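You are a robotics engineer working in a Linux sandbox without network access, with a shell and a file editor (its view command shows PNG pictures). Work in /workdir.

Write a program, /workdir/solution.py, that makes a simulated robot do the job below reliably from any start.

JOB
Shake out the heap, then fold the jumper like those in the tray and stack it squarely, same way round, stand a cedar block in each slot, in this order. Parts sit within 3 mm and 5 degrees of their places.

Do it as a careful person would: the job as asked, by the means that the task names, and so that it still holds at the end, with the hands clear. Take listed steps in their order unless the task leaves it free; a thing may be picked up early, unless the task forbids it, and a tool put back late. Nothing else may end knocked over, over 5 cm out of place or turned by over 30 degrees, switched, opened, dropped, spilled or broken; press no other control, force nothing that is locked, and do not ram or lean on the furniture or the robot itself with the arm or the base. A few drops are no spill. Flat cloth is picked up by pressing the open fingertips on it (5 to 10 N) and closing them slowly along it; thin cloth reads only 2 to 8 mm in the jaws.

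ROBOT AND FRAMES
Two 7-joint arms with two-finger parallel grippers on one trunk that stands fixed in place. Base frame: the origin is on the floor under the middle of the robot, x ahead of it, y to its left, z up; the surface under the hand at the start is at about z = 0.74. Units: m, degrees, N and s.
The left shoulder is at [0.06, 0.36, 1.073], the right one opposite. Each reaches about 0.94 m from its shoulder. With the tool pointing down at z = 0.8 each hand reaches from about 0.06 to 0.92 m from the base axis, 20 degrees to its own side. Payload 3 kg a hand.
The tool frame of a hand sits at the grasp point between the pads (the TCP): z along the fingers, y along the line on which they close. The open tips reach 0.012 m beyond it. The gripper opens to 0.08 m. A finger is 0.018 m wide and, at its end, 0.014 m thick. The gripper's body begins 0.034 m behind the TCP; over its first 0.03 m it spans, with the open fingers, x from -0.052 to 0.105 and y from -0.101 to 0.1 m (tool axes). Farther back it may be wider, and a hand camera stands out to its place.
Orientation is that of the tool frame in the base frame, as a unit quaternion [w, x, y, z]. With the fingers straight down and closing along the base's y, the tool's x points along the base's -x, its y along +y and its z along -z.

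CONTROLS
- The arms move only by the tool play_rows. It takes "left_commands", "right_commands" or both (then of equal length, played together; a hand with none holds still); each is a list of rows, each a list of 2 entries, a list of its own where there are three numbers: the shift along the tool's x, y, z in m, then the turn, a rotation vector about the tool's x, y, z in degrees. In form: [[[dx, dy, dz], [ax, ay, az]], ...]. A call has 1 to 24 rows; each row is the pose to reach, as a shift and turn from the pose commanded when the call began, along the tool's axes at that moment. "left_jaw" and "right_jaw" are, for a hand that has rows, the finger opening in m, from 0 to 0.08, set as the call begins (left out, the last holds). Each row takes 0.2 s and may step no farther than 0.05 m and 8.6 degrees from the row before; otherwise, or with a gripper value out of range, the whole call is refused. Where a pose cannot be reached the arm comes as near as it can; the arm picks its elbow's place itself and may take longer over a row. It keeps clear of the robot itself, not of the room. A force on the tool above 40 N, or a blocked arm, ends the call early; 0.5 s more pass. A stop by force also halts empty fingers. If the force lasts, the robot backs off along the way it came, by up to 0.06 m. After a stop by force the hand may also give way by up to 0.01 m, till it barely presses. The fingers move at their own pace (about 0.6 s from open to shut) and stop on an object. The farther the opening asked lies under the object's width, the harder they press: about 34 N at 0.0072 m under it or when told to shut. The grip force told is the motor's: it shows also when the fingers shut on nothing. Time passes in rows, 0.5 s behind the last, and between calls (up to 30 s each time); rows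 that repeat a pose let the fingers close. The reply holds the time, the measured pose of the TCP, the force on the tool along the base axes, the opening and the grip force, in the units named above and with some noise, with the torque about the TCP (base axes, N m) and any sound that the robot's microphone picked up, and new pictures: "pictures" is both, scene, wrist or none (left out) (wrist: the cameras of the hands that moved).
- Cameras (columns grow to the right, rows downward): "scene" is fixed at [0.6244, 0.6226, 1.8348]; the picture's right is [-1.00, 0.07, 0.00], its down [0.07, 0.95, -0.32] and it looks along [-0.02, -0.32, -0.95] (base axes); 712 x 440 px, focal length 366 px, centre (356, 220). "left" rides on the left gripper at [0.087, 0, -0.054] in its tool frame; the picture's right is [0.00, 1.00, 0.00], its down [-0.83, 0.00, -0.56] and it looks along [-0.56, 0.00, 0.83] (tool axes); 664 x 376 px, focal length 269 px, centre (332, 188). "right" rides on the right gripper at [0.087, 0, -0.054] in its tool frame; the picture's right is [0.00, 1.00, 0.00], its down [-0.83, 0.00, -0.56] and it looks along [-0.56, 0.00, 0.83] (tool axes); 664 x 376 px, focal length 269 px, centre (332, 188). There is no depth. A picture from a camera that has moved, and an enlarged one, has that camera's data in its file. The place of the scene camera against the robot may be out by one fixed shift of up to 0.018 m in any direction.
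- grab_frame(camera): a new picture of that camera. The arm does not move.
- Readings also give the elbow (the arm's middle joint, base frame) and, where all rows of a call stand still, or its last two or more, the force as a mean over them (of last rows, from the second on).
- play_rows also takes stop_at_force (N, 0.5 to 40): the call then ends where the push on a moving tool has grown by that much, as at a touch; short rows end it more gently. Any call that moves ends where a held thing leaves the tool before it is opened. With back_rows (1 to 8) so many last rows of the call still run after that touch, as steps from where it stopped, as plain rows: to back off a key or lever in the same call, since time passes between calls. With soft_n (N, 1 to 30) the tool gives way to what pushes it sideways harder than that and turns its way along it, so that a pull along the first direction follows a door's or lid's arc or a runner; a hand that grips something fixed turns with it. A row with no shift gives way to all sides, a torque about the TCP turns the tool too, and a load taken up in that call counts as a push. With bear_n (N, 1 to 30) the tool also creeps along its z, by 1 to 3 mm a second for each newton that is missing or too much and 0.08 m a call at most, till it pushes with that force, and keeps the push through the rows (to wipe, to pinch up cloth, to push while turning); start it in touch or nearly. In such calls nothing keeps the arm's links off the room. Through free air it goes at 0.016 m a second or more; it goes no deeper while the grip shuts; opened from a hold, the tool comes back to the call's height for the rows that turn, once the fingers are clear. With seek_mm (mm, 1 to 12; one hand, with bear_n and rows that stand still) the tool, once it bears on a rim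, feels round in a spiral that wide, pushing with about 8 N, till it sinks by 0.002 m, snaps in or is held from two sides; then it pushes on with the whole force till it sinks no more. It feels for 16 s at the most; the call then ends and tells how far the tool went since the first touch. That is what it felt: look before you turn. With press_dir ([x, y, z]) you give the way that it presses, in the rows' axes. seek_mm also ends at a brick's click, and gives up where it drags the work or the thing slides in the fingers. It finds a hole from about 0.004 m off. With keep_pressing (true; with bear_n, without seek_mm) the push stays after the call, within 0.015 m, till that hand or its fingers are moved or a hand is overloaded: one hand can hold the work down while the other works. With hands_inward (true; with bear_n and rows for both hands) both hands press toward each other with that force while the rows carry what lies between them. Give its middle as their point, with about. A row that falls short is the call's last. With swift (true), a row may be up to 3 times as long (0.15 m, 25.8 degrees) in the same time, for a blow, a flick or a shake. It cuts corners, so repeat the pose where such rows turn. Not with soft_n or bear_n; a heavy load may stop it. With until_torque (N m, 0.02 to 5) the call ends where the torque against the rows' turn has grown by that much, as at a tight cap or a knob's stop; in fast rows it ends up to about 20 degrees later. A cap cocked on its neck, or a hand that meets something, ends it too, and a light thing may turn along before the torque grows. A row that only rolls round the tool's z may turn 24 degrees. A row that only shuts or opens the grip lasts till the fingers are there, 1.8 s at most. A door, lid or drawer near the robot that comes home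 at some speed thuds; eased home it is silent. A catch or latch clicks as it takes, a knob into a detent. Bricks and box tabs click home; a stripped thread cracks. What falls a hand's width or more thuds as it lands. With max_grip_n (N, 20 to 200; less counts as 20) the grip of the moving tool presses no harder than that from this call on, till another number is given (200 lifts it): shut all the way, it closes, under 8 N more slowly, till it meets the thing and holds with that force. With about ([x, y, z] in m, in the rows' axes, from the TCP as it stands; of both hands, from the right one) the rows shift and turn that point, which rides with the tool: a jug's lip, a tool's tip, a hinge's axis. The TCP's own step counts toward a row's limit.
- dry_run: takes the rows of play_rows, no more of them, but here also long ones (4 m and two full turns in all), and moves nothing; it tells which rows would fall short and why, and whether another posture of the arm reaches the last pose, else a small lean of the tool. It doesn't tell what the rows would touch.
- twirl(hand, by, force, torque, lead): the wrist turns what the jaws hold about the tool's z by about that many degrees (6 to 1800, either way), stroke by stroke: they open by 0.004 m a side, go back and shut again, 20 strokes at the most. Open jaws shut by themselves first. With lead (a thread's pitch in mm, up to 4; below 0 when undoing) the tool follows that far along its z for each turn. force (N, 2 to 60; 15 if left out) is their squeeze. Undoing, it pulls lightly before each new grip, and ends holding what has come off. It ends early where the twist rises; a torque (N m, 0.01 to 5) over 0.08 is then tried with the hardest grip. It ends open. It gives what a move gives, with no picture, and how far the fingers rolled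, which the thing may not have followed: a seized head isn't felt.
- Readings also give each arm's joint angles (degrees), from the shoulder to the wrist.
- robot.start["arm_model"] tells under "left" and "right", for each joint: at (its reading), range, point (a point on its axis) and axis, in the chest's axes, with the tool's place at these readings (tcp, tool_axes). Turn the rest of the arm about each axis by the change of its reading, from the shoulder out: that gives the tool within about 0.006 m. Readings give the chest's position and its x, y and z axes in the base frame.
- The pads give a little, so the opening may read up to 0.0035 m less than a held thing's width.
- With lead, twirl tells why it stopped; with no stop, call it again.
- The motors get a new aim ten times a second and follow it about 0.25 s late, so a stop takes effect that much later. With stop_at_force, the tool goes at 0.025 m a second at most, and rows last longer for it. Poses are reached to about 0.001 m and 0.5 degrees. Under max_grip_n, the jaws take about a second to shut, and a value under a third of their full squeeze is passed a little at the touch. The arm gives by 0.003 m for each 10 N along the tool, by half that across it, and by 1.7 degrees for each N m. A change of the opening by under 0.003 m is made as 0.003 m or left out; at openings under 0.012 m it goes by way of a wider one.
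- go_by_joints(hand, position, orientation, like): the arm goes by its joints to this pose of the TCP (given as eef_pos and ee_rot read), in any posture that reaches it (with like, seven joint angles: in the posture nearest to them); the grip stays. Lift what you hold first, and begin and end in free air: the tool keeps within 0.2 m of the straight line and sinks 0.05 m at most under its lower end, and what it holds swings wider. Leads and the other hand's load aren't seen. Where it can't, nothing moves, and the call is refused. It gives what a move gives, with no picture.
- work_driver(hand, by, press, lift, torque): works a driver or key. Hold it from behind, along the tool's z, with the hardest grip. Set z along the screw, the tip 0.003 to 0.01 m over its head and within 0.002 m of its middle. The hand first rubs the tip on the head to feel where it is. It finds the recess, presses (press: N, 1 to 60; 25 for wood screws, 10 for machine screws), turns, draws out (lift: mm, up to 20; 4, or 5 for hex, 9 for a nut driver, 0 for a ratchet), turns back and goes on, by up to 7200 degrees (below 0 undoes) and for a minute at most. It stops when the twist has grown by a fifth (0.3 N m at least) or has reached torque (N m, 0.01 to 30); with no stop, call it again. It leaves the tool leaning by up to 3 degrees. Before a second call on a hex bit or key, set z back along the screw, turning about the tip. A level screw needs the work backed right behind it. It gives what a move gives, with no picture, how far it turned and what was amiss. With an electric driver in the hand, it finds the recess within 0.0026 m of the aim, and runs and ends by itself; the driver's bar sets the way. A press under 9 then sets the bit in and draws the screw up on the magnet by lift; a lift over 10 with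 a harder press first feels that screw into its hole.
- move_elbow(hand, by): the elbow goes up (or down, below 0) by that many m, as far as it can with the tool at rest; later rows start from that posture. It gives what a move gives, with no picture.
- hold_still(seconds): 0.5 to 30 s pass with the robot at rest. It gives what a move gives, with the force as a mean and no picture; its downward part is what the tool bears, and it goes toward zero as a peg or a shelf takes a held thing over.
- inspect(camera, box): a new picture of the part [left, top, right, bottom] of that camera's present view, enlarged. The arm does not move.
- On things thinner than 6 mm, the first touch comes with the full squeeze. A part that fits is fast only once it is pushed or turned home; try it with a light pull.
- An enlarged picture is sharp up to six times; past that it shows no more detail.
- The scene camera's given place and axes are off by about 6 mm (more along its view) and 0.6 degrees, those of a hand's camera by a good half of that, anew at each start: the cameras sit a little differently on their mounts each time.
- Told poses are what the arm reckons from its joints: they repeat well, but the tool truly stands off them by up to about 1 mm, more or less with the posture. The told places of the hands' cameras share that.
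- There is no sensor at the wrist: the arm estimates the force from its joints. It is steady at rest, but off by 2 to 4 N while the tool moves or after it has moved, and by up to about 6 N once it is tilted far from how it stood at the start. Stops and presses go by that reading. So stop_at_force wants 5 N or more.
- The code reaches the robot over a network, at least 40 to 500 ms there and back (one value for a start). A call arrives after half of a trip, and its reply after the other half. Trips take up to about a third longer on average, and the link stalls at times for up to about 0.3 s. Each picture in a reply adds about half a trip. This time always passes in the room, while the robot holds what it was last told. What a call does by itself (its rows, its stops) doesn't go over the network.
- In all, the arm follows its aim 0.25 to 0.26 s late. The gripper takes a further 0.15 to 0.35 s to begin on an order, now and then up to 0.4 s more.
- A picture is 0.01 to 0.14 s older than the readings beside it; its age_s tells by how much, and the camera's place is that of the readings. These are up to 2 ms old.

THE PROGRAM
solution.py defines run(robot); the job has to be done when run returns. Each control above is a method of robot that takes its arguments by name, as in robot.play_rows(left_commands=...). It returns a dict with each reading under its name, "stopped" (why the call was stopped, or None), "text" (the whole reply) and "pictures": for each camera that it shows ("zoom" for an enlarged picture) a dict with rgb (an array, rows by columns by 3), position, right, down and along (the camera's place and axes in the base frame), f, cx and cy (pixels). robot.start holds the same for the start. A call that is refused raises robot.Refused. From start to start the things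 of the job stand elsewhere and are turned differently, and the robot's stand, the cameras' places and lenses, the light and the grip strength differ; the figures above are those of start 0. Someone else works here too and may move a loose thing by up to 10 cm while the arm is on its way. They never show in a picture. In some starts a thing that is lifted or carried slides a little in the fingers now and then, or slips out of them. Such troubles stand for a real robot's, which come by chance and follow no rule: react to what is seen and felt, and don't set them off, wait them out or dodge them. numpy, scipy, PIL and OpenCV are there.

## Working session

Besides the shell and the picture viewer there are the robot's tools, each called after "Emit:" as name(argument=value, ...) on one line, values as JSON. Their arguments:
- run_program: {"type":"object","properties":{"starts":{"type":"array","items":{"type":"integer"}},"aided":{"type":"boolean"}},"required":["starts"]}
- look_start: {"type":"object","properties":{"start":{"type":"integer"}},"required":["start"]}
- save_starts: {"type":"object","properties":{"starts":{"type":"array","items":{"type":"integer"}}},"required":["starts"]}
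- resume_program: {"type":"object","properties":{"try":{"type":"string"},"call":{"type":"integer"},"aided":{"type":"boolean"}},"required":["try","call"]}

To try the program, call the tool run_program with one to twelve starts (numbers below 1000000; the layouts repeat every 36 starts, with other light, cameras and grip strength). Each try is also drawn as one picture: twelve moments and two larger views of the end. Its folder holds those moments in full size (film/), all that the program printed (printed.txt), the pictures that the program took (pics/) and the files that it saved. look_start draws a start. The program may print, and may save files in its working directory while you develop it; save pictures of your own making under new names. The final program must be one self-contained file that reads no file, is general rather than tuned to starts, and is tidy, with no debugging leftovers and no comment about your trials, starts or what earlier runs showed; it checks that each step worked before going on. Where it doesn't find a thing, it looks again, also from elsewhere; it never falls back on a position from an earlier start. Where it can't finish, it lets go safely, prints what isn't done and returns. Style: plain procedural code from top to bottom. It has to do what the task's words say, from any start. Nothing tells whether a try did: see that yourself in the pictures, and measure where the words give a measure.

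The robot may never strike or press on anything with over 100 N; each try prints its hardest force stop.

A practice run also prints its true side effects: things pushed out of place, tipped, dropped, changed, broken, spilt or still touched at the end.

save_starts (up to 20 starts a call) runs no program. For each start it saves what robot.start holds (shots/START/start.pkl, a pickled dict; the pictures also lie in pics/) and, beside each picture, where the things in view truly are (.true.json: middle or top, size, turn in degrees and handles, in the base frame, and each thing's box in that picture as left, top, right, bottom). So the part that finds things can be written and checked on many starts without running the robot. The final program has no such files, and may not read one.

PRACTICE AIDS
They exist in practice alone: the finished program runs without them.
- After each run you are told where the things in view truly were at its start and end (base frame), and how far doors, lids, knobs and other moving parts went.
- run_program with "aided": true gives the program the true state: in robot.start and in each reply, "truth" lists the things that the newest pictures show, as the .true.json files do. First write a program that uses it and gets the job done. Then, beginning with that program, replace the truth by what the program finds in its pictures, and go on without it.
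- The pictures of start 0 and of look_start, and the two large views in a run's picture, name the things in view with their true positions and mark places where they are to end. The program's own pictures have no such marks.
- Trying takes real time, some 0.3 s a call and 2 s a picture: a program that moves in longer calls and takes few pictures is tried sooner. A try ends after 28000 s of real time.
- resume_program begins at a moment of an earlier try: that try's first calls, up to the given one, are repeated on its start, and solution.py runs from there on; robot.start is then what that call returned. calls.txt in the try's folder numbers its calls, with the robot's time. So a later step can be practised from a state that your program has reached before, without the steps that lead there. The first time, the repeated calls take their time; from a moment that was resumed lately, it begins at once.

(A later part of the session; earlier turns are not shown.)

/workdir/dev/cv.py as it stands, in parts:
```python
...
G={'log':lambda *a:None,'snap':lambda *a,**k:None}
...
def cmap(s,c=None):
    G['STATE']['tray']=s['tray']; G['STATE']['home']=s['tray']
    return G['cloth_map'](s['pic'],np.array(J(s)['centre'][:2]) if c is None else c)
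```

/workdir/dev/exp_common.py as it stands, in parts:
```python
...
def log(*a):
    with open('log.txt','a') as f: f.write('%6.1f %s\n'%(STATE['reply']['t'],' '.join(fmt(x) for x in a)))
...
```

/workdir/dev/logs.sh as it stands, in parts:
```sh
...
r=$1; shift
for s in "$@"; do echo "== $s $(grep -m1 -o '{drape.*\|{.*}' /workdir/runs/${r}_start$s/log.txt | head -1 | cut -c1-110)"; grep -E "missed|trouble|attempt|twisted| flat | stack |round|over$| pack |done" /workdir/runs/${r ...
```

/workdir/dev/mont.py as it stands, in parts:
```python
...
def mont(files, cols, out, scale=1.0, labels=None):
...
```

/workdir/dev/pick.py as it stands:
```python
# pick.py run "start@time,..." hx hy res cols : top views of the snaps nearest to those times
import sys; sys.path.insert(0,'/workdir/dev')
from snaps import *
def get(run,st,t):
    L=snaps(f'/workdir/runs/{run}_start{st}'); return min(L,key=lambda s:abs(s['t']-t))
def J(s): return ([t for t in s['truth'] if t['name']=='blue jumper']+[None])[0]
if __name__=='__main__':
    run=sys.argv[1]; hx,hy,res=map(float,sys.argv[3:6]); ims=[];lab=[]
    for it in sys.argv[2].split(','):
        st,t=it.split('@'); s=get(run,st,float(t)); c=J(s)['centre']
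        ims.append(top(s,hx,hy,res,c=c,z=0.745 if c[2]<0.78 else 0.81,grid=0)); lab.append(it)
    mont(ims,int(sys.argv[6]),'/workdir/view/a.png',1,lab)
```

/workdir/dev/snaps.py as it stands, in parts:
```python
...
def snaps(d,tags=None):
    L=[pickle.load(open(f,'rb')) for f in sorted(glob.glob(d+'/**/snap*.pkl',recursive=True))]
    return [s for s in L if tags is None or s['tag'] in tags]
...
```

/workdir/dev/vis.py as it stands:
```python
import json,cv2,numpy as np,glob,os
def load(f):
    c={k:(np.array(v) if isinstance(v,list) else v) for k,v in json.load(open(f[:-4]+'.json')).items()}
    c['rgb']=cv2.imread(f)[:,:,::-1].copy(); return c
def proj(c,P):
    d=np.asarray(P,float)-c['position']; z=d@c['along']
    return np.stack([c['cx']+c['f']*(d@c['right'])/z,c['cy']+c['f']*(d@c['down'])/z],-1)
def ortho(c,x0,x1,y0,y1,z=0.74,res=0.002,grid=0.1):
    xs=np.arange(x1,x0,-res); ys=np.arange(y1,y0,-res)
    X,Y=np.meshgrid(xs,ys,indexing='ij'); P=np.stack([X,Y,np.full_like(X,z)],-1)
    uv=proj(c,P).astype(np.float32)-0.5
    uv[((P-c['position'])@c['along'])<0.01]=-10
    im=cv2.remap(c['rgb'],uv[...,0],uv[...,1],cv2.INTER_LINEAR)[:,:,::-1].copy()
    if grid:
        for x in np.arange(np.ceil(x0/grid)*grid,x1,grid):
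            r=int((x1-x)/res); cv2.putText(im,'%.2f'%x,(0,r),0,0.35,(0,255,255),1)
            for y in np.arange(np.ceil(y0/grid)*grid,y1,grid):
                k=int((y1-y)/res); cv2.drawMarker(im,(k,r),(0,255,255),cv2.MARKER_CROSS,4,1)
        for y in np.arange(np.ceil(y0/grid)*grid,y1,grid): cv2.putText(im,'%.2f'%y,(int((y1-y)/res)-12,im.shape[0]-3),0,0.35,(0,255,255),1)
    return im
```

View /workdir/view/a.png

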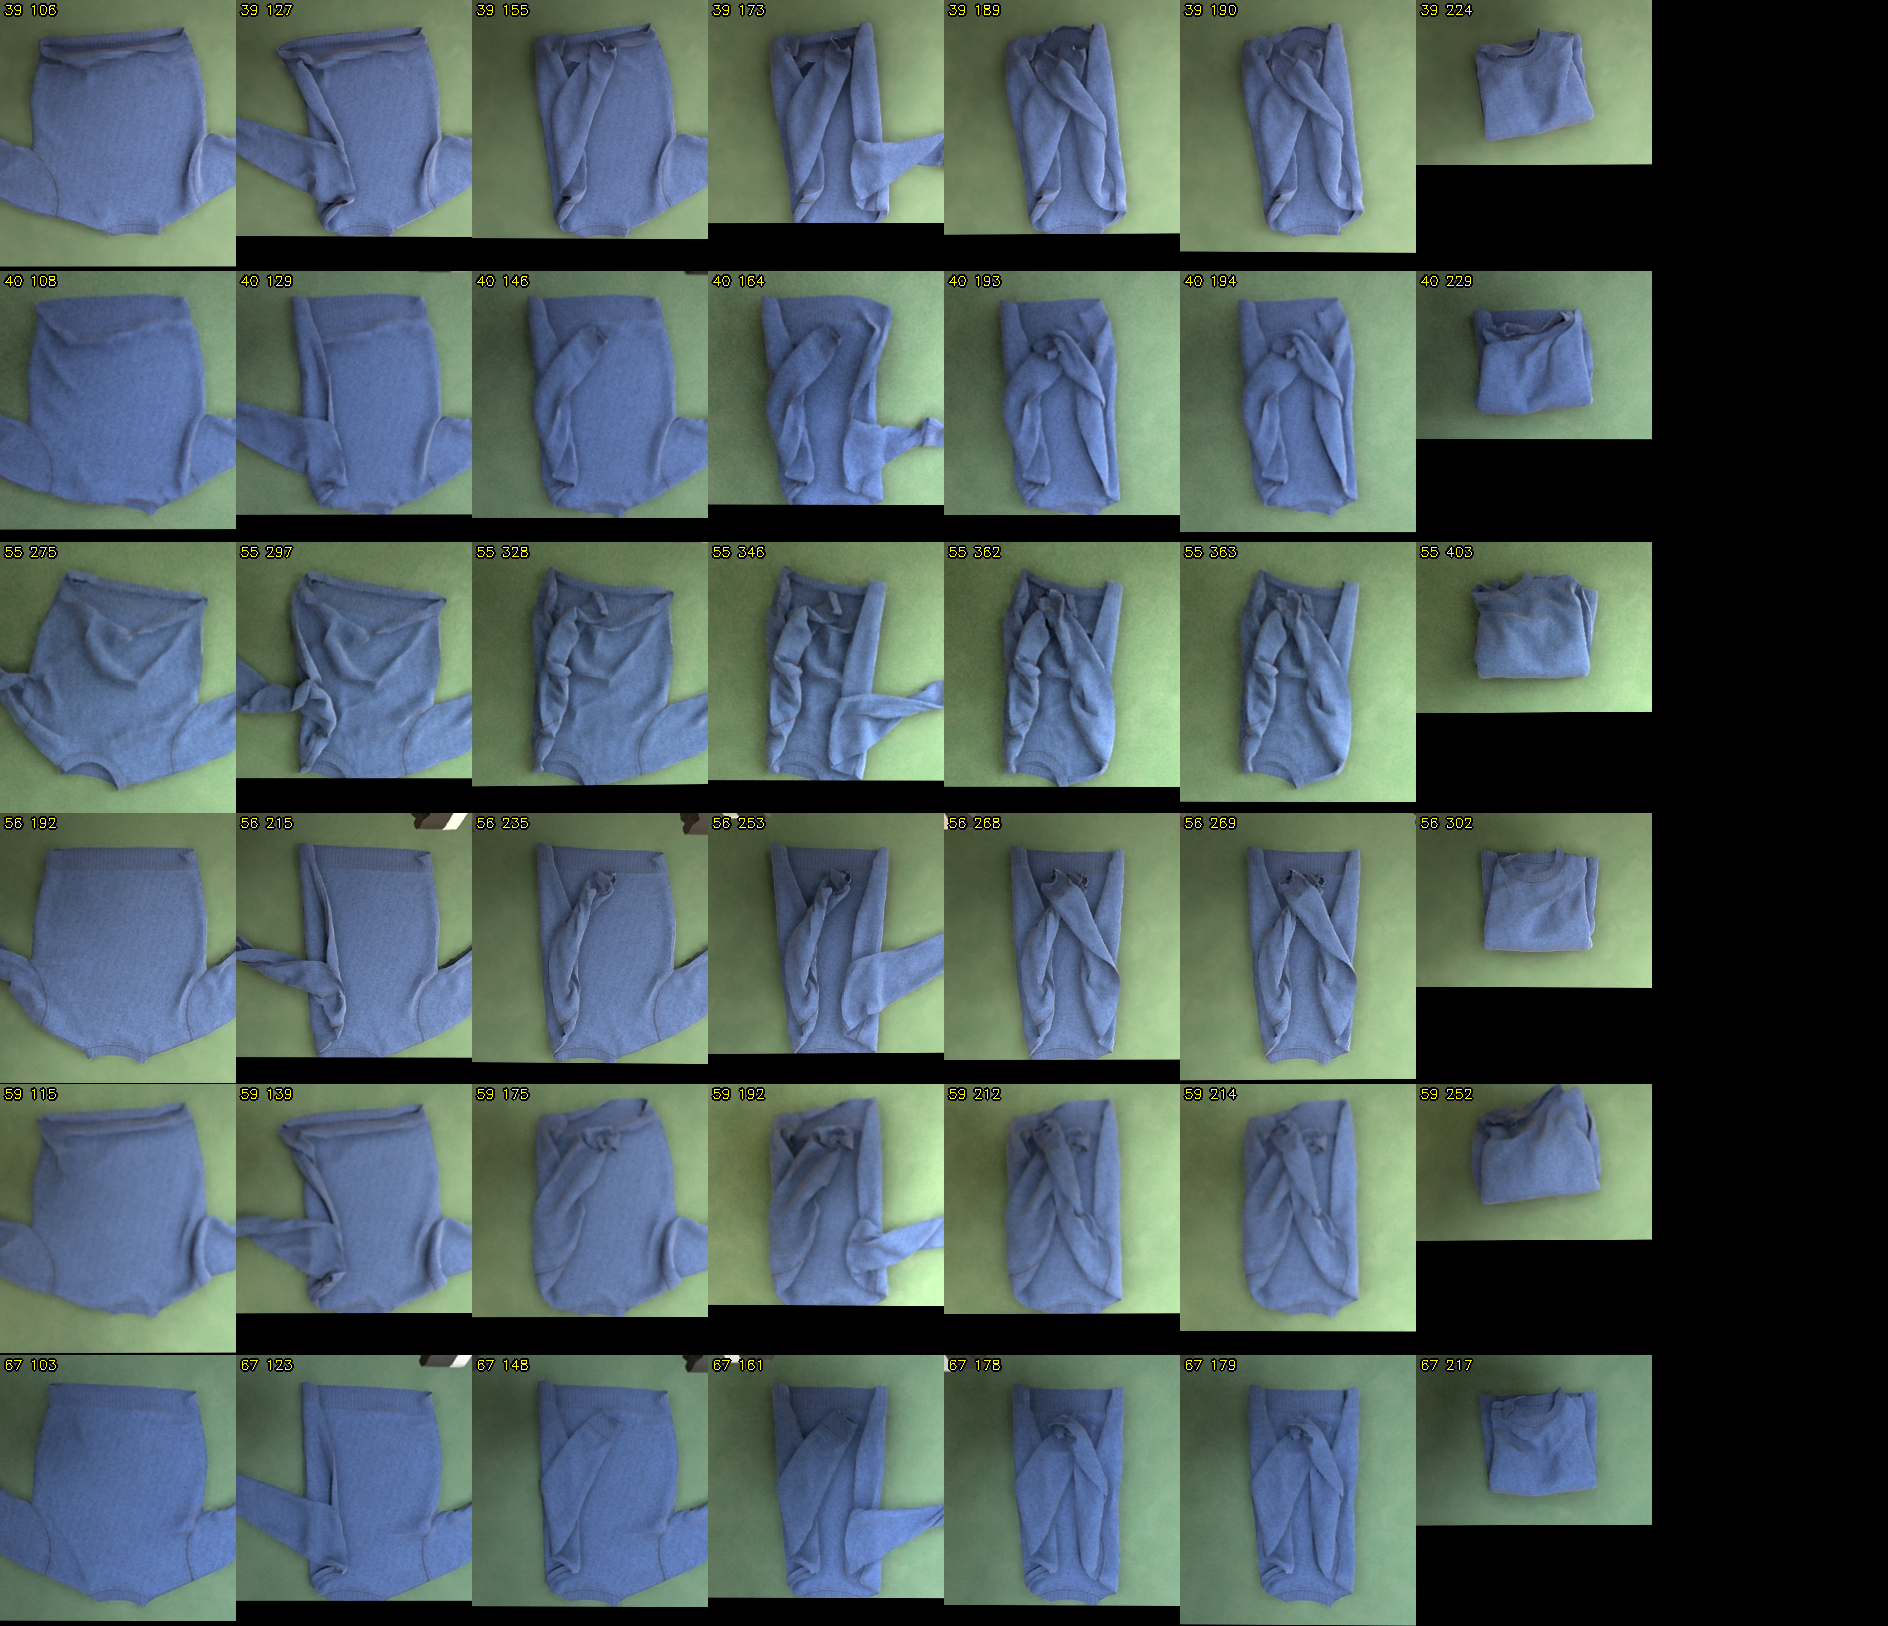

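```bash
cd /workdir && cat dev/cv.py dev/snaps.py; grep -E " (flat|side|tuck|strip|pack|pile|hem|fold) " runs/017_start39/log.txt | sed 's/\[{name.*//' | cut -c1-230 | head -20; python3 - <<'E'
import sys; sys.path.insert(0,'/workdir/dev')
from pick import *
s=get('017',39,106); print(J(s))
E
```

```text
# offline access to the vision code
import sys; sys.path.insert(0,'/workdir/dev')
from pick import *
G={'log':lambda *a:None,'snap':lambda *a,**k:None}
for f in ('core','tray','survey','clothvision'): exec(open(f'/workdir/src/{f}.py').read(),G)
def cmap(s,c=None):
    G['STATE']['tray']=s['tray']; G['STATE']['home']=s['tray']
    return G['cloth_map'](s['pic'],np.array(J(s)['centre'][:2]) if c is None else c)
import sys,pickle,glob,os; sys.path.insert(0,'/workdir/dev')
from vis import *; from mont import mont
def snaps(d,tags=None):
    L=[pickle.load(open(f,'rb')) for f in sorted(glob.glob(d+'/**/snap*.pkl',recursive=True))]
    return [s for s in L if tags is None or s['tag'] in tags]
def bright(im,t=110):
    m=im[...,0].astype(int)-im[...,1]>8
    v=np.percentile(im[...,0][m],70) if m.sum()>200 else 150
    return np.clip(im*(t*1.5/v),0,255).astype(np.uint8)
def top(s,hx,hy,res=0.0016,c=None,z=0.745,grid=0.05):
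    if c is None:
        j=[t for t in s['truth'] if t['name']=='blue jumper']; c=j[0]['centre']
    return bright(ortho(s['pic'],c[0]-hx,c[0]+hx,c[1]-hy,c[1]+hy,z,res,grid))
  78.6 hem [0.364, 0.146, 0.0] 0.2440 
  78.6 fold 0.2124 0.2528
  79.7 hem [0.364, 0.147, 0.0] 0.2420 
 105.6 flat [0.4634, 0.1147, 5.7519] [0.005, -0.032] 5.6255 [0.0019, 0.0024] [0.0022, 0.0025] 
 127.0 side [0.2063, 0.2443] 69.5102 0.3300 0.1209 
 172.7 side [0.1035, -0.2308] -105.1282 0.3300 0.0887 
 189.2 tuck 0.0924 -1.0000 0.0600 [167.0, 171.0, 169.0, 169.0, 170.0, 170.0, 170.0, 172.0, 174.0, 175.0, 177.0, 180.0, 181.0, 182.0, 182.0, 181.0, 177.0, 174.0, 173.0, 168.0] 
 190.5 strip [-0.0037, -0.0103] 2.3593 0.3508 [165.0, 169.0, 170.0, 169.0, 169.0, 170.0, 170.0, 172.0, 173.0, 175.0, 175.0, 178.0, 179.0, 181.0, 181.0, 181.0, 179.0, 176.0, 172.0, 171.0]
 218.5 pile [0.4055, -0.3565, 0.0] 
 224.1 pack [0.7151, 0.1402, 9.4623] [0.1687, 0.1858] 0.9229 
 428.4 hem [0.346, 0.168, -2.8624] 0.2403 
 428.4 fold 0.2104 0.4755
 464.5 hem [0.349, 0.166, -2.3859] 0.2402 
 525.1 flat [0.4683, 0.16, 0.134] [0.027, -0.001] 2.5199 [0.0037, 0.0027] [0.0019, 0.0021] 
 583.3 hem [0.345, 0.15, 2.2724] 0.2522 
 583.3 fold 0.2152 -0.0256
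 620.2 hem [0.35, 0.158, 0.924] 0.2480 
 684.1 flat [0.4593, 0.1548, 0.4416] [0.012, -0.005] -0.4825 [0.0021, 0.0017] [0.0016, 0.0013] 
 705.0 side [0.1899, 0.2459] 73.9060 0.3300 0.0970 
 740.6 side [0.163, -0.2379] -73.3514 0.3300 0.1171 
{'name': 'blue jumper', 'centre': [0.627, 0.138, 0.744], 'corners': [[0.505, 0.318, 0.741], [0.621, -0.195, 0.745], [0.806, 0.031, 0.749], [0.683, 0.488, 0.746]], 'top_z': 0.768, 'own_corners': [[0.713, 0.462, 0.751], [0.601, -0.165, 0.742], [0.52, -0.025, 0.741], [0.491, 0.277, 0.741]], 'lies_open': 0.86, 'neck': [0.458, 0.118, 0.742]}
```

```bash
cd /workdir && cat > tmp/t31.py <<'E'
# per round: fitted place vs true neck/shoulders; strip edges left/right about the true axis; stage by stage
import sys; sys.path.insert(0,'/workdir/dev')
from cv import *
import re
own=G['own']
def arr(l,k=0): return np.array(eval(re.findall(r'\[[^\[\]]*\]',l)[k]))
US=(0.03,0.05,0.08,0.12,0.16,0.2,0.25,0.3,0.33)
for run in sys.argv[1:]:
  for d in sorted(glob.glob(f'/workdir/runs/{run}_start*')):
    L=snaps(d); txt=open(d+'/log.txt').read().split('\n')
    for i,l in enumerate(txt):
        if ' strip ' not in l: continue
        t=float(l.split()[0]); fl=[x for x in txt[:i] if ' flat ' in x][-1]; place=arr(fl); tf=float(fl.split()[0])
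        s0=min((s for s in L if s['tag']=='see_jumper'),key=lambda s:abs(s['t']-tf)); s1=min((s for s in L if s['tag']=='see_jumper'),key=lambda s:abs(s['t']-t))
        j0,j1=J(s0),J(s1)
        mm=lambda p:np.rint(1000*own(place,np.array(p))).astype(int).tolist()
        c=cmap(s1); c0=cmap(s0)
        e=lambda c,side:' '.join('%3d'%round(1000*G['edge_at'](c,place,side,u)) for u in US)
        P=own(place,G['covered'](c0)); hemu=[int(1000*P[abs(P[:,1]-v)<0.005,0].max()) for v in (0.09,0,-0.09)]
        print(d[-11:],int(tf),'neck',mm(j0['neck']),'->',mm(j1['neck']),'sh',mm(j0['own_corners'][2:]),'hem',hemu,'| L',e(c,1),'| R',e(c,-1))
E
python3 tmp/t31.py 017 016
```

```text
017_start39 105 neck [-5, 4] -> [-7, 5] sh [[42, -145], [44, 159]] hem [342, 339, 338] | L  75  77  78  80  84  88  92  88  83 | R  91  91  92  91  89  90  90  87  84
017_start39 684 neck [0, -1] -> [-1, -7] sh [[58, -157], [46, 162]] hem [357, 358, 360] | L  71  73  73  76  80  86  87  89  89 | R  93  97  99  98 102 104  99  93  87
017_start40 107 neck [16, -2] -> [10, -3] sh [[58, -153], [57, 153]] hem [367, 367, 361] | L  81  86  88  88  98  99  93  92  92 | R  89  89  88  87  88  93  97  94  90
017_start42 112 neck [1, 4] -> [2, 2] sh [[48, -150], [49, 158]] hem [365, 367, 363] | L  76  78  80  82  84  86  86  86  87 | R  88  88  88  88  88  92  94  94  94
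017_start43 187 neck [0, 3] -> [-6, -8] sh [[39, -157], [82, 142]] hem [332, 328, 326] | L  68  72  75  83  86  92  94  88  78 | R  85  85  82  82  84  91  94  86  59
017_start48 284 neck [4, -4] -> [3, -11] sh [[57, -162], [52, 158]] hem [340, 343, 351] | L  78  79  81  81  90  93  96  95  90 | R  84  85  88  87  86  89  89  90  87
017_start54 205 neck [-15, 2] -> [-14, -2] sh [[34, -155], [110, 103]] hem [350, 349, 343] | L  75  82  84  81  82  83  82  81  81 | R  87  87  88  87  90  94  93  86  81
017_start54 744 neck [1, -6] -> [-6, -9] sh [[66, -161], [64, 153]] hem [343, 345, 345] | L  84  87  89  92  95  98  95  87  81 | R  97  99 100  98  86  91  92  87  80
017_start55 274 neck [14, 27] -> [16, 30] sh [[113, 160], [36, -141]] hem [353, 341, 331] | L  86  89  90  90  90  92  96  92  81 | R  88  94  96  97  91  89  93  98  97
017_start55 871 neck [14, -36] -> [4, -54] sh [[19, 123], [139, -152]] hem [329, 346, 360] | L  96  98 100  96  85  94  90  82  40 | R  73  81  86  91  91  93  93  83  81
017_start56 192 neck [3, 10] -> [-3, 2] sh [[43, -152], [77, 155]] hem [354, 354, 357] | L  64  68  70  76  79  85  86  88  90 | R  86  88  90  96  89  93  97 100  98
017_start56 623 neck [1, 2] -> [-2, -4] sh [[49, -160], [51, 164]] hem [354, 358, 361] | L  68  70  71  74  81  84  90  93  94 | R  92  92  93  92  93  94  95  95  90
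017_start59 115 neck [-3, -4] -> [-2, -2] sh [[49, -133], [44, 154]] hem [346, 345, 352] | L  91  96 101 101  99  93  90  87  79 | R  89  90  92  92  92  96  99  97  95
017_start59 609 neck [-3, -2] -> [-3, -8] sh [[53, -157], [49, 158]] hem [366, 364, 356] | L  78  80  79  82  85  86  89  88  87 | R  90  92  93  96  95  98  97  96  93
017_start61 118 neck [0, 4] -> [2, 3] sh [[44, -149], [57, 157]] hem [368, 363, 356] | L  91  93  93  94  92  92  93  89  87 | R  87  85  83  81  82  84  87  93  93
017_start61 632 neck [4, -4] -> [1, -6] sh [[50, -163], [55, 157]] hem [366, 364, 359] | L  84  81  81  80  83  85  85  83  84 | R  83  86  85  79  84  89  94 100 102
017_start67 102 neck [4, 11] -> [4, 1] sh [[49, -150], [59, 161]] hem [371, 364, 359] | L  73  74  76  78  83  87  88  88  87 | R  87  88  90  90  89  93  98  99  99
017_start67 534 neck [12, 6] -> [9, 3] sh [[69, -152], [63, 169]] hem [360, 356, 351] | L  75  80  91 100 109  95  85  83  82 | R  87  96 101  98  92  98  98  90  85
017_start69 110 neck [-3, 7] -> [5, 12] sh [[53, -144], [46, 163]] hem [343, 340, 332] | L  79  82  82  88  91  90  67  62  57 | R  70  78  91  97 101 104 103 100  96
/016_start0 298 neck [-4, -4] -> [-4, 2] sh [[54, -159], [54, 158]] hem [351, 354, 351] | L  82  85  87  89  90  93  90  87  81 | R  77  77  82  92  95  95  95  88  82
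016_start17 189 neck [3, 6] -> [3, 5] sh [[47, -157], [60, 165]] hem [356, 358, 355] | L  76  76  80  85  89  93  91  81  81 | R  82  82  84  85  85  89  91  93  96
/016_start2 182 neck [5, 17] -> [11, 0] sh [[18, -138], [123, 124]] hem [363, 352, 339] | L  67  73  71  76  79  82  84  83  76 | R  94  93  97 104 100  97  96  92  85
016_start20 320 neck [-1, -7] -> [-6, -8] sh [[42, -157], [34, 147]] hem [344, 343, 340] | L  94  96 104 107 107 103  89  81  73 | R  83  82  82  82  89  93  90  85  80
016_start21 219 neck [-1, 13] -> [5, 2] sh [[24, -140], [110, 121]] hem [358, 352, 341] | L  74  77  76  76  79  82  84  85  84 | R  87  87  88  88  92  95  96  92  83
016_start22 193 neck [3, 9] -> [1, 8] sh [[44, -146], [58, 166]] hem [368, 362, 359] | L  85  82  83  84  84  89  88  86  85 | R  85  88  86  86  86  94  98  98  94
016_start25 362 neck [-4, 10] -> [-10, -3] sh [[35, -154], [56, 144]] hem [327, 318, 305] | L  77  78  80  80  86  90  90  83  76 | R  92  93  96  96  96  90  95  83  30
016_start26 108 neck [0, 11] -> [-1, 12] sh [[49, -146], [51, 167]] hem [370, 368, 362] | L  86  89  90  91  90  92  93  92  89 | R  92  91  93  90  92  95  98  99  97
016_start34 205 neck [-1, -1] -> [-4, -5] sh [[48, -161], [59, 156]] hem [353, 356, 354] | L  81  85  86  87  85  86  85  82  80 | R  81  81  78  80  87  88  87  79  76
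```

```bash
cd /workdir && cat > tmp/t32.py <<'E'
# strip, pack and stack side by side, each turned into its own frame
import sys; sys.path.insert(0,'/workdir/dev')
from cv import *
import re
def arr(l,k=0): return np.array(eval(re.findall(r'\[[^\[\]]*\]',l)[k]))
def view(s,place,hx,hy,res,z,lines=()):
    P=G['placed'](place,G['grid']((0,0),(hx,hy),z,res))[::-1,::-1]
    im=np.stack([G['sample'](s['pic'],s['pic']['rgb'][...,k],P) for k in range(3)],-1)
    im=np.clip(im*170/np.percentile(im[...,2],85),0,255).astype(np.uint8).copy()
    for v in (-0.092,0,0.092): x=int((hy-v)/res); im[::4,x]=(255,255,0)
    for u in lines: y=int((hx-u)/res); im[y,::4]=(255,255,0)
    return im
run=sys.argv[1]; ims=[];lab=[]
for it in sys.argv[2].split(','):
    st,r=(it.split(':')+['0'])[:2]; r=int(r); d=f'/workdir/runs/{run}_start{st}'; L=snaps(d); txt=open(d+'/log.txt').read().split('\n')
    i=[i for i,l in enumerate(txt) if ' pack ' in l][r]
    last=lambda k:[x for x in txt[:i] if k in x][-1]
    place=arr(last(' flat ')); sl=last(' strip '); strip=np.r_[G['placed'](place,arr(sl)),place[2]+float(sl.split('] ')[1].split()[0])]; length=float(sl.split('] ')[1].split()[1])
    near=lambda t,tag='see_jumper':min((s for s in L if s['tag']==tag),key=lambda s:abs(s['t']-t))
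    T=lambda l:float(l.split()[0])
    at=lambda u:np.r_[G['placed'](strip,(u,0)),strip[2]]
    ims+=[view(near(T(sl)),at(length/2),0.19,0.125,0.001,0.748,(0,)),view(near(T(txt[i])),at(0.75*length),0.125,0.125,0.00075,0.756,(-0.092,0.092))]
    pile=arr(last(' pile ')); ims.append(view(near(T(txt[i])+40,'stack_faults'),pile,0.125,0.125,0.00075,0.818,(-0.092,0.092))); lab+=[it,'pack %.1f'%(arr(txt[i])[2]-strip[2]),'']
mont(ims,6,'/workdir/view/a.png',1,lab)
E
python3 tmp/t32.py 017 39,40,42,43,48,56,59,67
```

```text
(no output)
```

View /workdir/view/a.png

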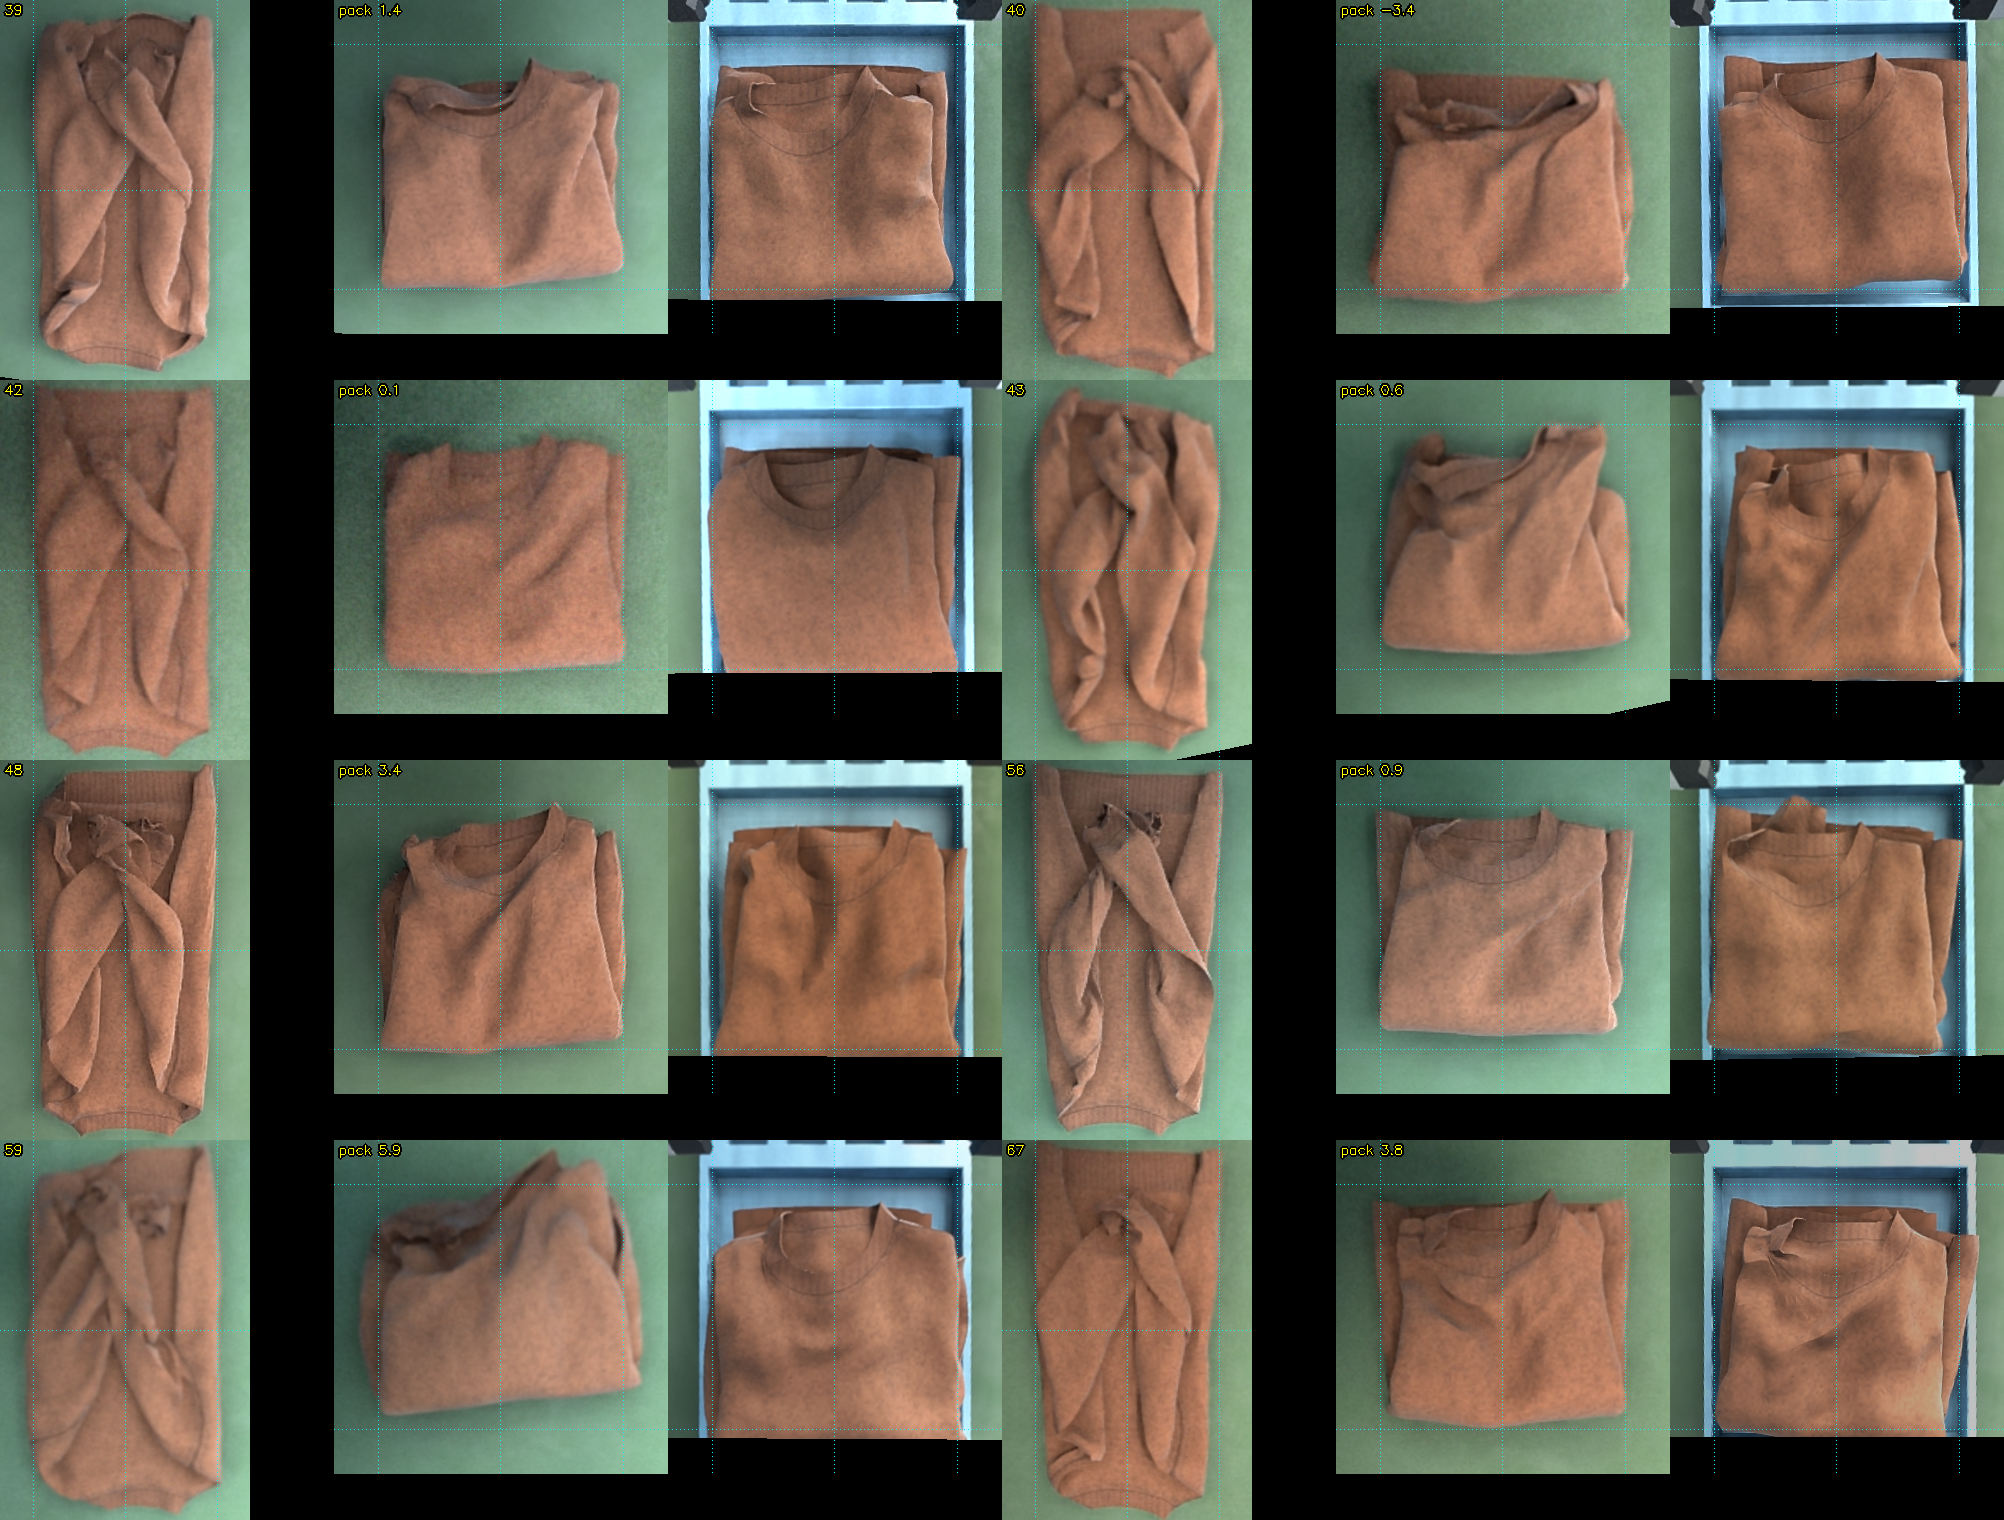

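```bash
cd /workdir && for s in 39 40 42 43 48 56 59 67; do echo == $s $(grep -m1 " strip " runs/017_start$s/log.txt | cut -c1-50) $(grep -m1 " flat " runs/017_start$s/log.txt | cut -c1-40); grep -E "take_shoulders|fold_in_half" runs/017_start$s/trace.txt | grep -E "set_jaws<pinch|move<attempt<lay_over|set_jaws<let_go" | head -1 | sed 's/q\[[^]]*\]//g; s/{[^}]*}//' | cut -c1-220; n=$(grep -n "set_jaws<pinch<take_shoulders" runs/017_start$s/trace.txt | head -1 | cut -d: -f1); sed -n "$((n+1)),$((n+3))p" runs/017_start$s/trace.txt | sed 's/q\[[^]]*\]//g; s/{[^}]*}//' | cut -c1-220; done
```

```text
== 39 190.5 strip [-0.0037, -0.0103] 2.3593 0.3508 [165 105.6 flat [0.4634, 0.1147, 5.7519] [0.
 91  203.4 set_jaws<pinch<take_shoulders n3  | l [0.476, 0.171, 0.758, -82, 8, -14] F[1.6, 0.4, 7.9] w0.0040  | r [0.493, 0.044, 0.756, 98, 4, 16] F[-0.6, 0.1, 6.9] w0.0036   
 92  206.7 move<attempt<lay_over n13  | l [0.762, 0.213, 0.769, -82, 2, -15] F[0.3, 0.0, 3.9] w0.0040  | r [0.78, 0.083, 0.773, 98, 14, 25] F[0.1, 0.7, -0.2] w0.0036   
 93  208.6 set_jaws<let_go<lay_over n1  | l [0.762, 0.214, 0.769, -82, 2, -15] F[1.2, -0.3, 1.2] w0.0399  | r [0.78, 0.083, 0.773, 99, 14, 25] F[1.1, 0.8, 0.8] w0.0396   
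 94  210.7 move<let_go<lay_over n7  | l [0.761, 0.274, 0.877, -82, 2, -15] F[0.9, -0.9, -0.2] w0.0399  | r [0.78, 0.023, 0.882, 99, 14, 25] F[-0.2, 1.5, -0.7] w0.0396   
== 40 194.0 strip [-0.002, 0.0003] -0.3029 0.3634 [172. 107.7 flat [0.4573, 0.099, 3.6899] [-0.
 93  208.4 set_jaws<pinch<take_shoulders n3  | l [0.48, 0.165, 0.756, -87, 7, -15] F[-0.9, 2.8, 7.9] w0.0019  | r [0.479, 0.038, 0.758, 93, 5, 15] F[-0.4, 0.0, 6.7] w0.0025   
 94  211.7 move<attempt<lay_over n13  | l [0.771, 0.185, 0.768, -87, 1, -15] F[0.1, 1.6, 0.5] w0.0019  | r [0.789, 0.052, 0.77, 93, 12, 22] F[-0.2, 0.5, 2.8] w0.0025   
 95  213.9 set_jaws<let_go<lay_over n1  | l [0.772, 0.185, 0.768, -87, 1, -15] F[0.4, 1.1, 0.4] w0.0399  | r [0.79, 0.052, 0.772, 93, 11, 22] F[0.7, 0.3, 3.9] w0.0391   
 96  216.0 move<let_go<lay_over n7  | l [0.772, 0.246, 0.876, -87, 1, -15] F[0.7, 0.4, -1.2] w0.0399  | r [0.788, -0.007, 0.876, 93, 11, 22] F[1.1, 0.8, -1.1] w0.0397   
== 42 175.3 strip [-0.0019, -0.004] 0.0677 0.3638 [166. 112.3 flat [0.4174, 0.0725, -0.1737] [-
 87  189.8 set_jaws<pinch<take_shoulders n3  | l [0.437, 0.133, 0.757, -90, 6, -15] F[0.0, -2.4, 8.2] w0.0021  | r [0.437, 0.004, 0.757, 90, 6, 15] F[-1.8, -0.2, 6.0] w0.0021   
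 88  192.5 move<attempt<lay_over n13  | l [0.513, 0.135, 0.851, -90, 5, -15] F[-2.4, -0.9, -2.4] w0.0021  | r [0.522, 0.001, 0.858, 90, 4, 15] F[1.1, -0.2, 1.8] w0.0021   SHORT ['left hand out of reach, approached as far
 89  195.6 move<attempt<lay_over n10  | l [0.744, 0.134, 0.769, -90, -1, -15] F[-0.7, -0.8, 1.5] w0.0021  | r [0.744, 0.0, 0.77, 90, 0, 15] F[-0.8, -0.8, 4.1] w0.0021   
 90  196.8 set_jaws<let_go<lay_over n1  | l [0.744, 0.134, 0.768, -90, -1, -15] F[-0.9, -0.4, 1.0] w0.0401  | r [0.744, -0.0, 0.77, 90, 0, 15] F[0.3, -1.3, 2.1] w0.0401   
== 43 290.5 strip [-0.0064, -0.0049] 1.0426 0.3475 [155 187.1 flat [0.4991, 0.2103, -12.9985] [
139  304.1 set_jaws<pinch<take_shoulders n3  | l [0.531, 0.263, 0.756, -102, 3, -16] F[-2.1, 0.4, 6.5] w0.0031  | r [0.5, 0.141, 0.758, 78, 9, 14] F[1.1, -0.4, 7.1] w0.0046   
140  307.4 move<attempt<lay_over n13  | l [0.805, 0.209, 0.769, -102, -2, -15] F[-0.5, 0.2, 0.3] w0.0031  | r [0.783, 0.076, 0.771, 78, 16, 22] F[-2.6, 2.6, 3.0] w0.0042   
141  308.6 set_jaws<let_go<lay_over n1  | l [0.806, 0.209, 0.769, -102, -3, -15] F[-0.4, -0.1, -0.5] w0.0400  | r [0.784, 0.075, 0.771, 78, 16, 22] F[-0.4, 0.4, 2.8] w0.0400   
142  310.8 move<let_go<lay_over n7  | l [0.805, 0.27, 0.88, -102, -3, -15] F[-1.2, 0.1, -0.5] w0.0400  | r [0.784, 0.016, 0.882, 78, 16, 22] F[-0.9, 1.6, 0.3] w0.0402   
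== 48 385.2 strip [0.0026, -0.0063] 1.9261 0.3635 [163. 284.6 flat [0.4313, 0.1484, 1.5868] [0.
155  403.9 set_jaws<pinch<take_shoulders n3  | l [0.451, 0.206, 0.757, -87, 7, -15] F[-1.3, 1.4, 7.1] w0.0036  | r [0.459, 0.081, 0.757, 93, 6, 16] F[-0.7, 0.5, 7.3] w0.0075   
156  407.5 move<attempt<lay_over n13  | l [0.758, 0.23, 0.768, -87, 1, -15] F[-1.0, -0.2, 0.9] w0.0036  | r [0.767, 0.095, 0.769, 93, 12, 24] F[-1.7, 0.9, 0.7] w0.0038   
157  409.0 set_jaws<let_go<lay_over n1  | l [0.758, 0.23, 0.768, -87, 1, -15] F[-0.1, 0.2, 0.4] w0.0396  | r [0.767, 0.095, 0.769, 93, 12, 24] F[1.1, 0.5, 1.6] w0.0395   
158  411.4 move<let_go<lay_over n7  | l [0.758, 0.29, 0.877, -87, 1, -15] F[-1.3, 0.7, -0.2] w0.0396  | r [0.766, 0.035, 0.876, 93, 12, 24] F[1.0, 0.4, -2.0] w0.0398   
== 56 269.2 strip [-0.0057, -0.0114] 1.3318 0.3571 [154 192.4 flat [0.4382, 0.0865, -0.4505] [-
125  281.8 set_jaws<pinch<take_shoulders n3  | l [0.444, 0.139, 0.757, -89, 7, -15] F[-1.1, 2.3, 6.1] w0.0034  | r [0.456, 0.012, 0.756, 91, 6, 15] F[-1.4, -1.0, 6.9] w0.0036   
126  285.3 move<attempt<lay_over n14  | l [0.763, 0.147, 0.767, -89, 0, -15] F[-0.8, -0.4, 2.3] w0.0034  | r [0.754, 0.014, 0.766, 91, -1, 15] F[0.1, -0.4, 1.7] w0.0036   
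127  286.6 set_jaws<let_go<lay_over n1  | l [0.763, 0.147, 0.766, -89, 0, -15] F[-1.1, 1.3, 0.0] w0.0403  | r [0.754, 0.014, 0.765, 91, -1, 15] F[0.3, -0.3, -0.4] w0.0395   
128  288.7 move<let_go<lay_over n7  | l [0.762, 0.207, 0.877, -89, 0, -15] F[0.2, 0.3, 0.3] w0.0403  | r [0.754, -0.046, 0.875, 91, -1, 15] F[0.5, -0.2, -0.7] w0.0395   
== 59 214.2 strip [-0.0012, 0.0081] -2.5512 0.3580 [186 115.3 flat [0.5004, 0.142, 3.1281] [0.0
 92  229.1 set_jaws<pinch<take_shoulders n3  | l [0.523, 0.215, 0.756, -90, 6, -14] F[0.0, 0.4, 6.8] w0.0020  | r [0.515, 0.088, 0.756, 90, 6, 15] F[1.2, -0.6, 6.9] w0.0023   
 93  232.8 move<attempt<lay_over n14  | l [0.817, 0.221, 0.768, -89, 0, -16] F[1.5, -1.0, 1.5] w0.0020  | r [0.83, 0.087, 0.809, 91, 37, 37] F[-0.1, 2.3, -1.5] w0.0023   
 94  234.3 set_jaws<let_go<lay_over n1  | l [0.817, 0.221, 0.766, -89, 0, -16] F[2.1, -0.1, 0.8] w0.0402  | r [0.829, 0.087, 0.809, 91, 37, 37] F[0.4, 1.2, -1.7] w0.0402   
 95  236.7 move<let_go<lay_over n7  | l [0.817, 0.28, 0.877, -89, 0, -16] F[0.9, -0.8, 0.5] w0.0402  | r [0.829, 0.028, 0.919, 91, 38, 37] F[0.7, 1.4, 0.8] w0.0402   
== 67 178.9 strip [-0.0045, -0.0078] 0.6153 0.3654 [160 102.8 flat [0.4198, 0.107, 0.6547] [-0.
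 85  192.9 set_jaws<pinch<take_shoulders n3  | l [0.441, 0.164, 0.757, -89, 6, -15] F[-0.4, 2.0, 6.6] w0.0033  | r [0.438, 0.035, 0.757, 91, 6, 15] F[0.8, -1.1, 8.1] w0.0033   
 86  196.4 move<attempt<lay_over n13  | l [0.738, 0.175, 0.768, -89, 0, -15] F[2.2, -0.4, 1.7] w0.0033  | r [0.747, 0.041, 0.768, 91, 0, 15] F[0.0, -0.7, 2.2] w0.0033   
 87  202.0 set_jaws<let_go<lay_over n1  | l [0.738, 0.174, 0.767, -89, 0, -15] F[2.4, -0.6, -0.1] w0.0403  | r [0.748, 0.041, 0.767, 91, -1, 15] F[0.6, -0.8, -1.0] w0.0403   
 88  204.0 move<let_go<lay_over n7  | l [0.738, 0.234, 0.876, -89, 0, -15] F[0.2, 0.5, -1.5] w0.0403  | r [0.746, -0.019, 0.877, 91, -1, 15] F[-0.6, -0.3, -0.8] w0.0403   
```

```bash
cd /workdir && nproc && for s in 39 40 42 43 48 55 59 54 56 61 67 69; do d=runs/017_start$s; echo $s $(stat -c %y $d/log.txt | cut -c12-19) $(stat -c %y $d/snap001* | cut -c12-19) $(tail -1 $d/log.txt); done; grep -H "STOP" runs/017_start*/trace.txt | grep -v "stop_at_force" | sed 's/q\[[^]]*\]//g; s/runs.017_//; s/.trace.txt//' | cut -c1-330
```

```text
2
39 11:44:37 09:53:56 991.7 done
40 10:47:23 09:53:49 461.4 done
42 10:39:21 09:53:13 385.5 done
43 10:53:06 09:53:14 544.8 done
48 10:59:41 09:53:52 615.3 done
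55 11:49:07 09:53:58 970.1 done
59 11:48:14 09:53:56 960.9 done
54 11:37:55 09:53:54 916.0 done
56 11:49:50 09:53:14 944.1 done
61 11:46:58 09:53:15 992.9 done
67 11:38:13 09:53:13 820.8 done
69 10:50:19 09:53:13 468.5 done
start39:155  356.4 move<drape<shake_out n11 {} | l [0.544, 0.051, 1.123, -77, 0, 0] F[0.5, 0.8, -0.3] w0.0007  STOP stopped in row 9 (left hand): the held thing left the tool; the commanded pose is now the measured one 
start40: 13   28.6 set_jaws<pinch<take_end n3 {'bear_n': 2, 'left_jaw': 0.0} | l [0.786, 0.235, 0.752, 89, 0, 0] F[1.8, 1.2, 0.0] w0.0124  STOP stopped in row 1 (left hand): the force on the tool passed its limit at 40 N (the readings are from after the  
start42: 13   28.1 set_jaws<pinch<take_end n3 {'bear_n': 2, 'left_jaw': 0.0} | l [0.733, 0.214, 0.752, 76, 0, 0] F[0.7, -0.9, 0.0] w0.0269  STOP stopped in row 1 (left hand): the force on the tool passed its limit at 40 N (the readings are from after the  
start42:157  345.0 insert_block<stand_blocks<run n3 {'bear_n': 8, 'seek_mm': 3} | r [0.568, -0.432, 0.792, 181, -1, 0] F[-0.4, -1.7, 3.9] w0.0334  STOP stopped in row 3 (right hand): it sank and bears again, or is held from two sides; the commanded pose is now t 
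start43: 14   29.3 set_jaws<pinch<take_end n3 {'bear_n': 2, 'left_jaw': 0.0} | l [0.833, 0.23, 0.753, -80, 1, -8] F[-0.1, 1.4, 0.5] w0.0029  STOP stopped in row 1 (left hand): the force on the tool passed its limit at 40 N (the readings are from after the  
start43:216  466.0 move<grip_block<pick_block n3 {} | r [0.709, -0.365, 0.859, 183, 0, 0] F[-0.5, 2.2, -1.2] w0.0000  STOP stopped in row 3 (right hand): the held thing left the tool; the commanded pose is now the measured one 
start54: 13   30.8 set_jaws<pinch<take_end n3 {'bear_n': 2, 'left_jaw': 0.0} | l [0.762, 0.085, 0.752, 75, 0, 0] F[2.6, -0.3, 1.8] w0.0240  STOP stopped in row 1 (left hand): the force on the tool passed its limit at 40 N (the readings are from after the  
start54:137  329.6 move<attempt<lay_over n13 {} | l [0.472, 0.061, 0.761, -92, 6, -15] F[-0.6, -2.7, 1.6] w0.0037  | r [0.453, -0.07, 0.76, 88, 6, 15] F[-1.1, 3.0, -1.0] w0.0030  STOP stopped in row 2 (right hand): the arm was blocked (forearm on the other arm); the commanded pose is now the m 
start54:372  892.8 move<let_go<pinch n7 {} | l [0.418, 0.017, 0.767, -87, 7, -14] F[-1.2, -2.2, -1.9] w0.0454  | r [0.427, -0.109, 0.767, 94, 5, 15] F[-0.1, -1.0, 0.3] w0.0450  STOP stopped in row 3 (left hand): the arm was blocked (arm near the other arm); the commanded pose is now the meas 
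start55:170  375.6 set_jaws<pinch<take_shoulders n3 {'bear_n': 7, 'left_jaw': 0.0, 'right_jaw': 0.0} | l [0.533, 0.261, 0.758, -92, 5, -16] F[-1.8, -0.4, 3.8] w0.0034  | r [0.523, 0.134, 0.757, 88, 7, 15] F[-0.3, -0.8, 1.8] w0.0027  STOP stopped in row 1 (right hand): the held thing left the tool; the commanded pose is now the m
start59:332  846.5 insert_block<stand_blocks<run n3 {'bear_n': 8, 'seek_mm': 3} | r [0.625, -0.44, 0.793, 183, -9, 0] F[0.4, 2.8, -1.4] w0.0335  STOP stopped in row 3 (right hand): it sank and bears again, or is held from two sides; the commanded pose is now t 
start69: 13   30.5 set_jaws<pinch<take_end n3 {'bear_n': 2, 'left_jaw': 0.0} | l [0.714, 0.41, 0.753, 97, 0, 0] F[-0.3, -0.9, -0.1] w0.0202  STOP stopped in row 1 (left hand): the force on the tool passed its limit at 40 N (the readings are from after the  
```

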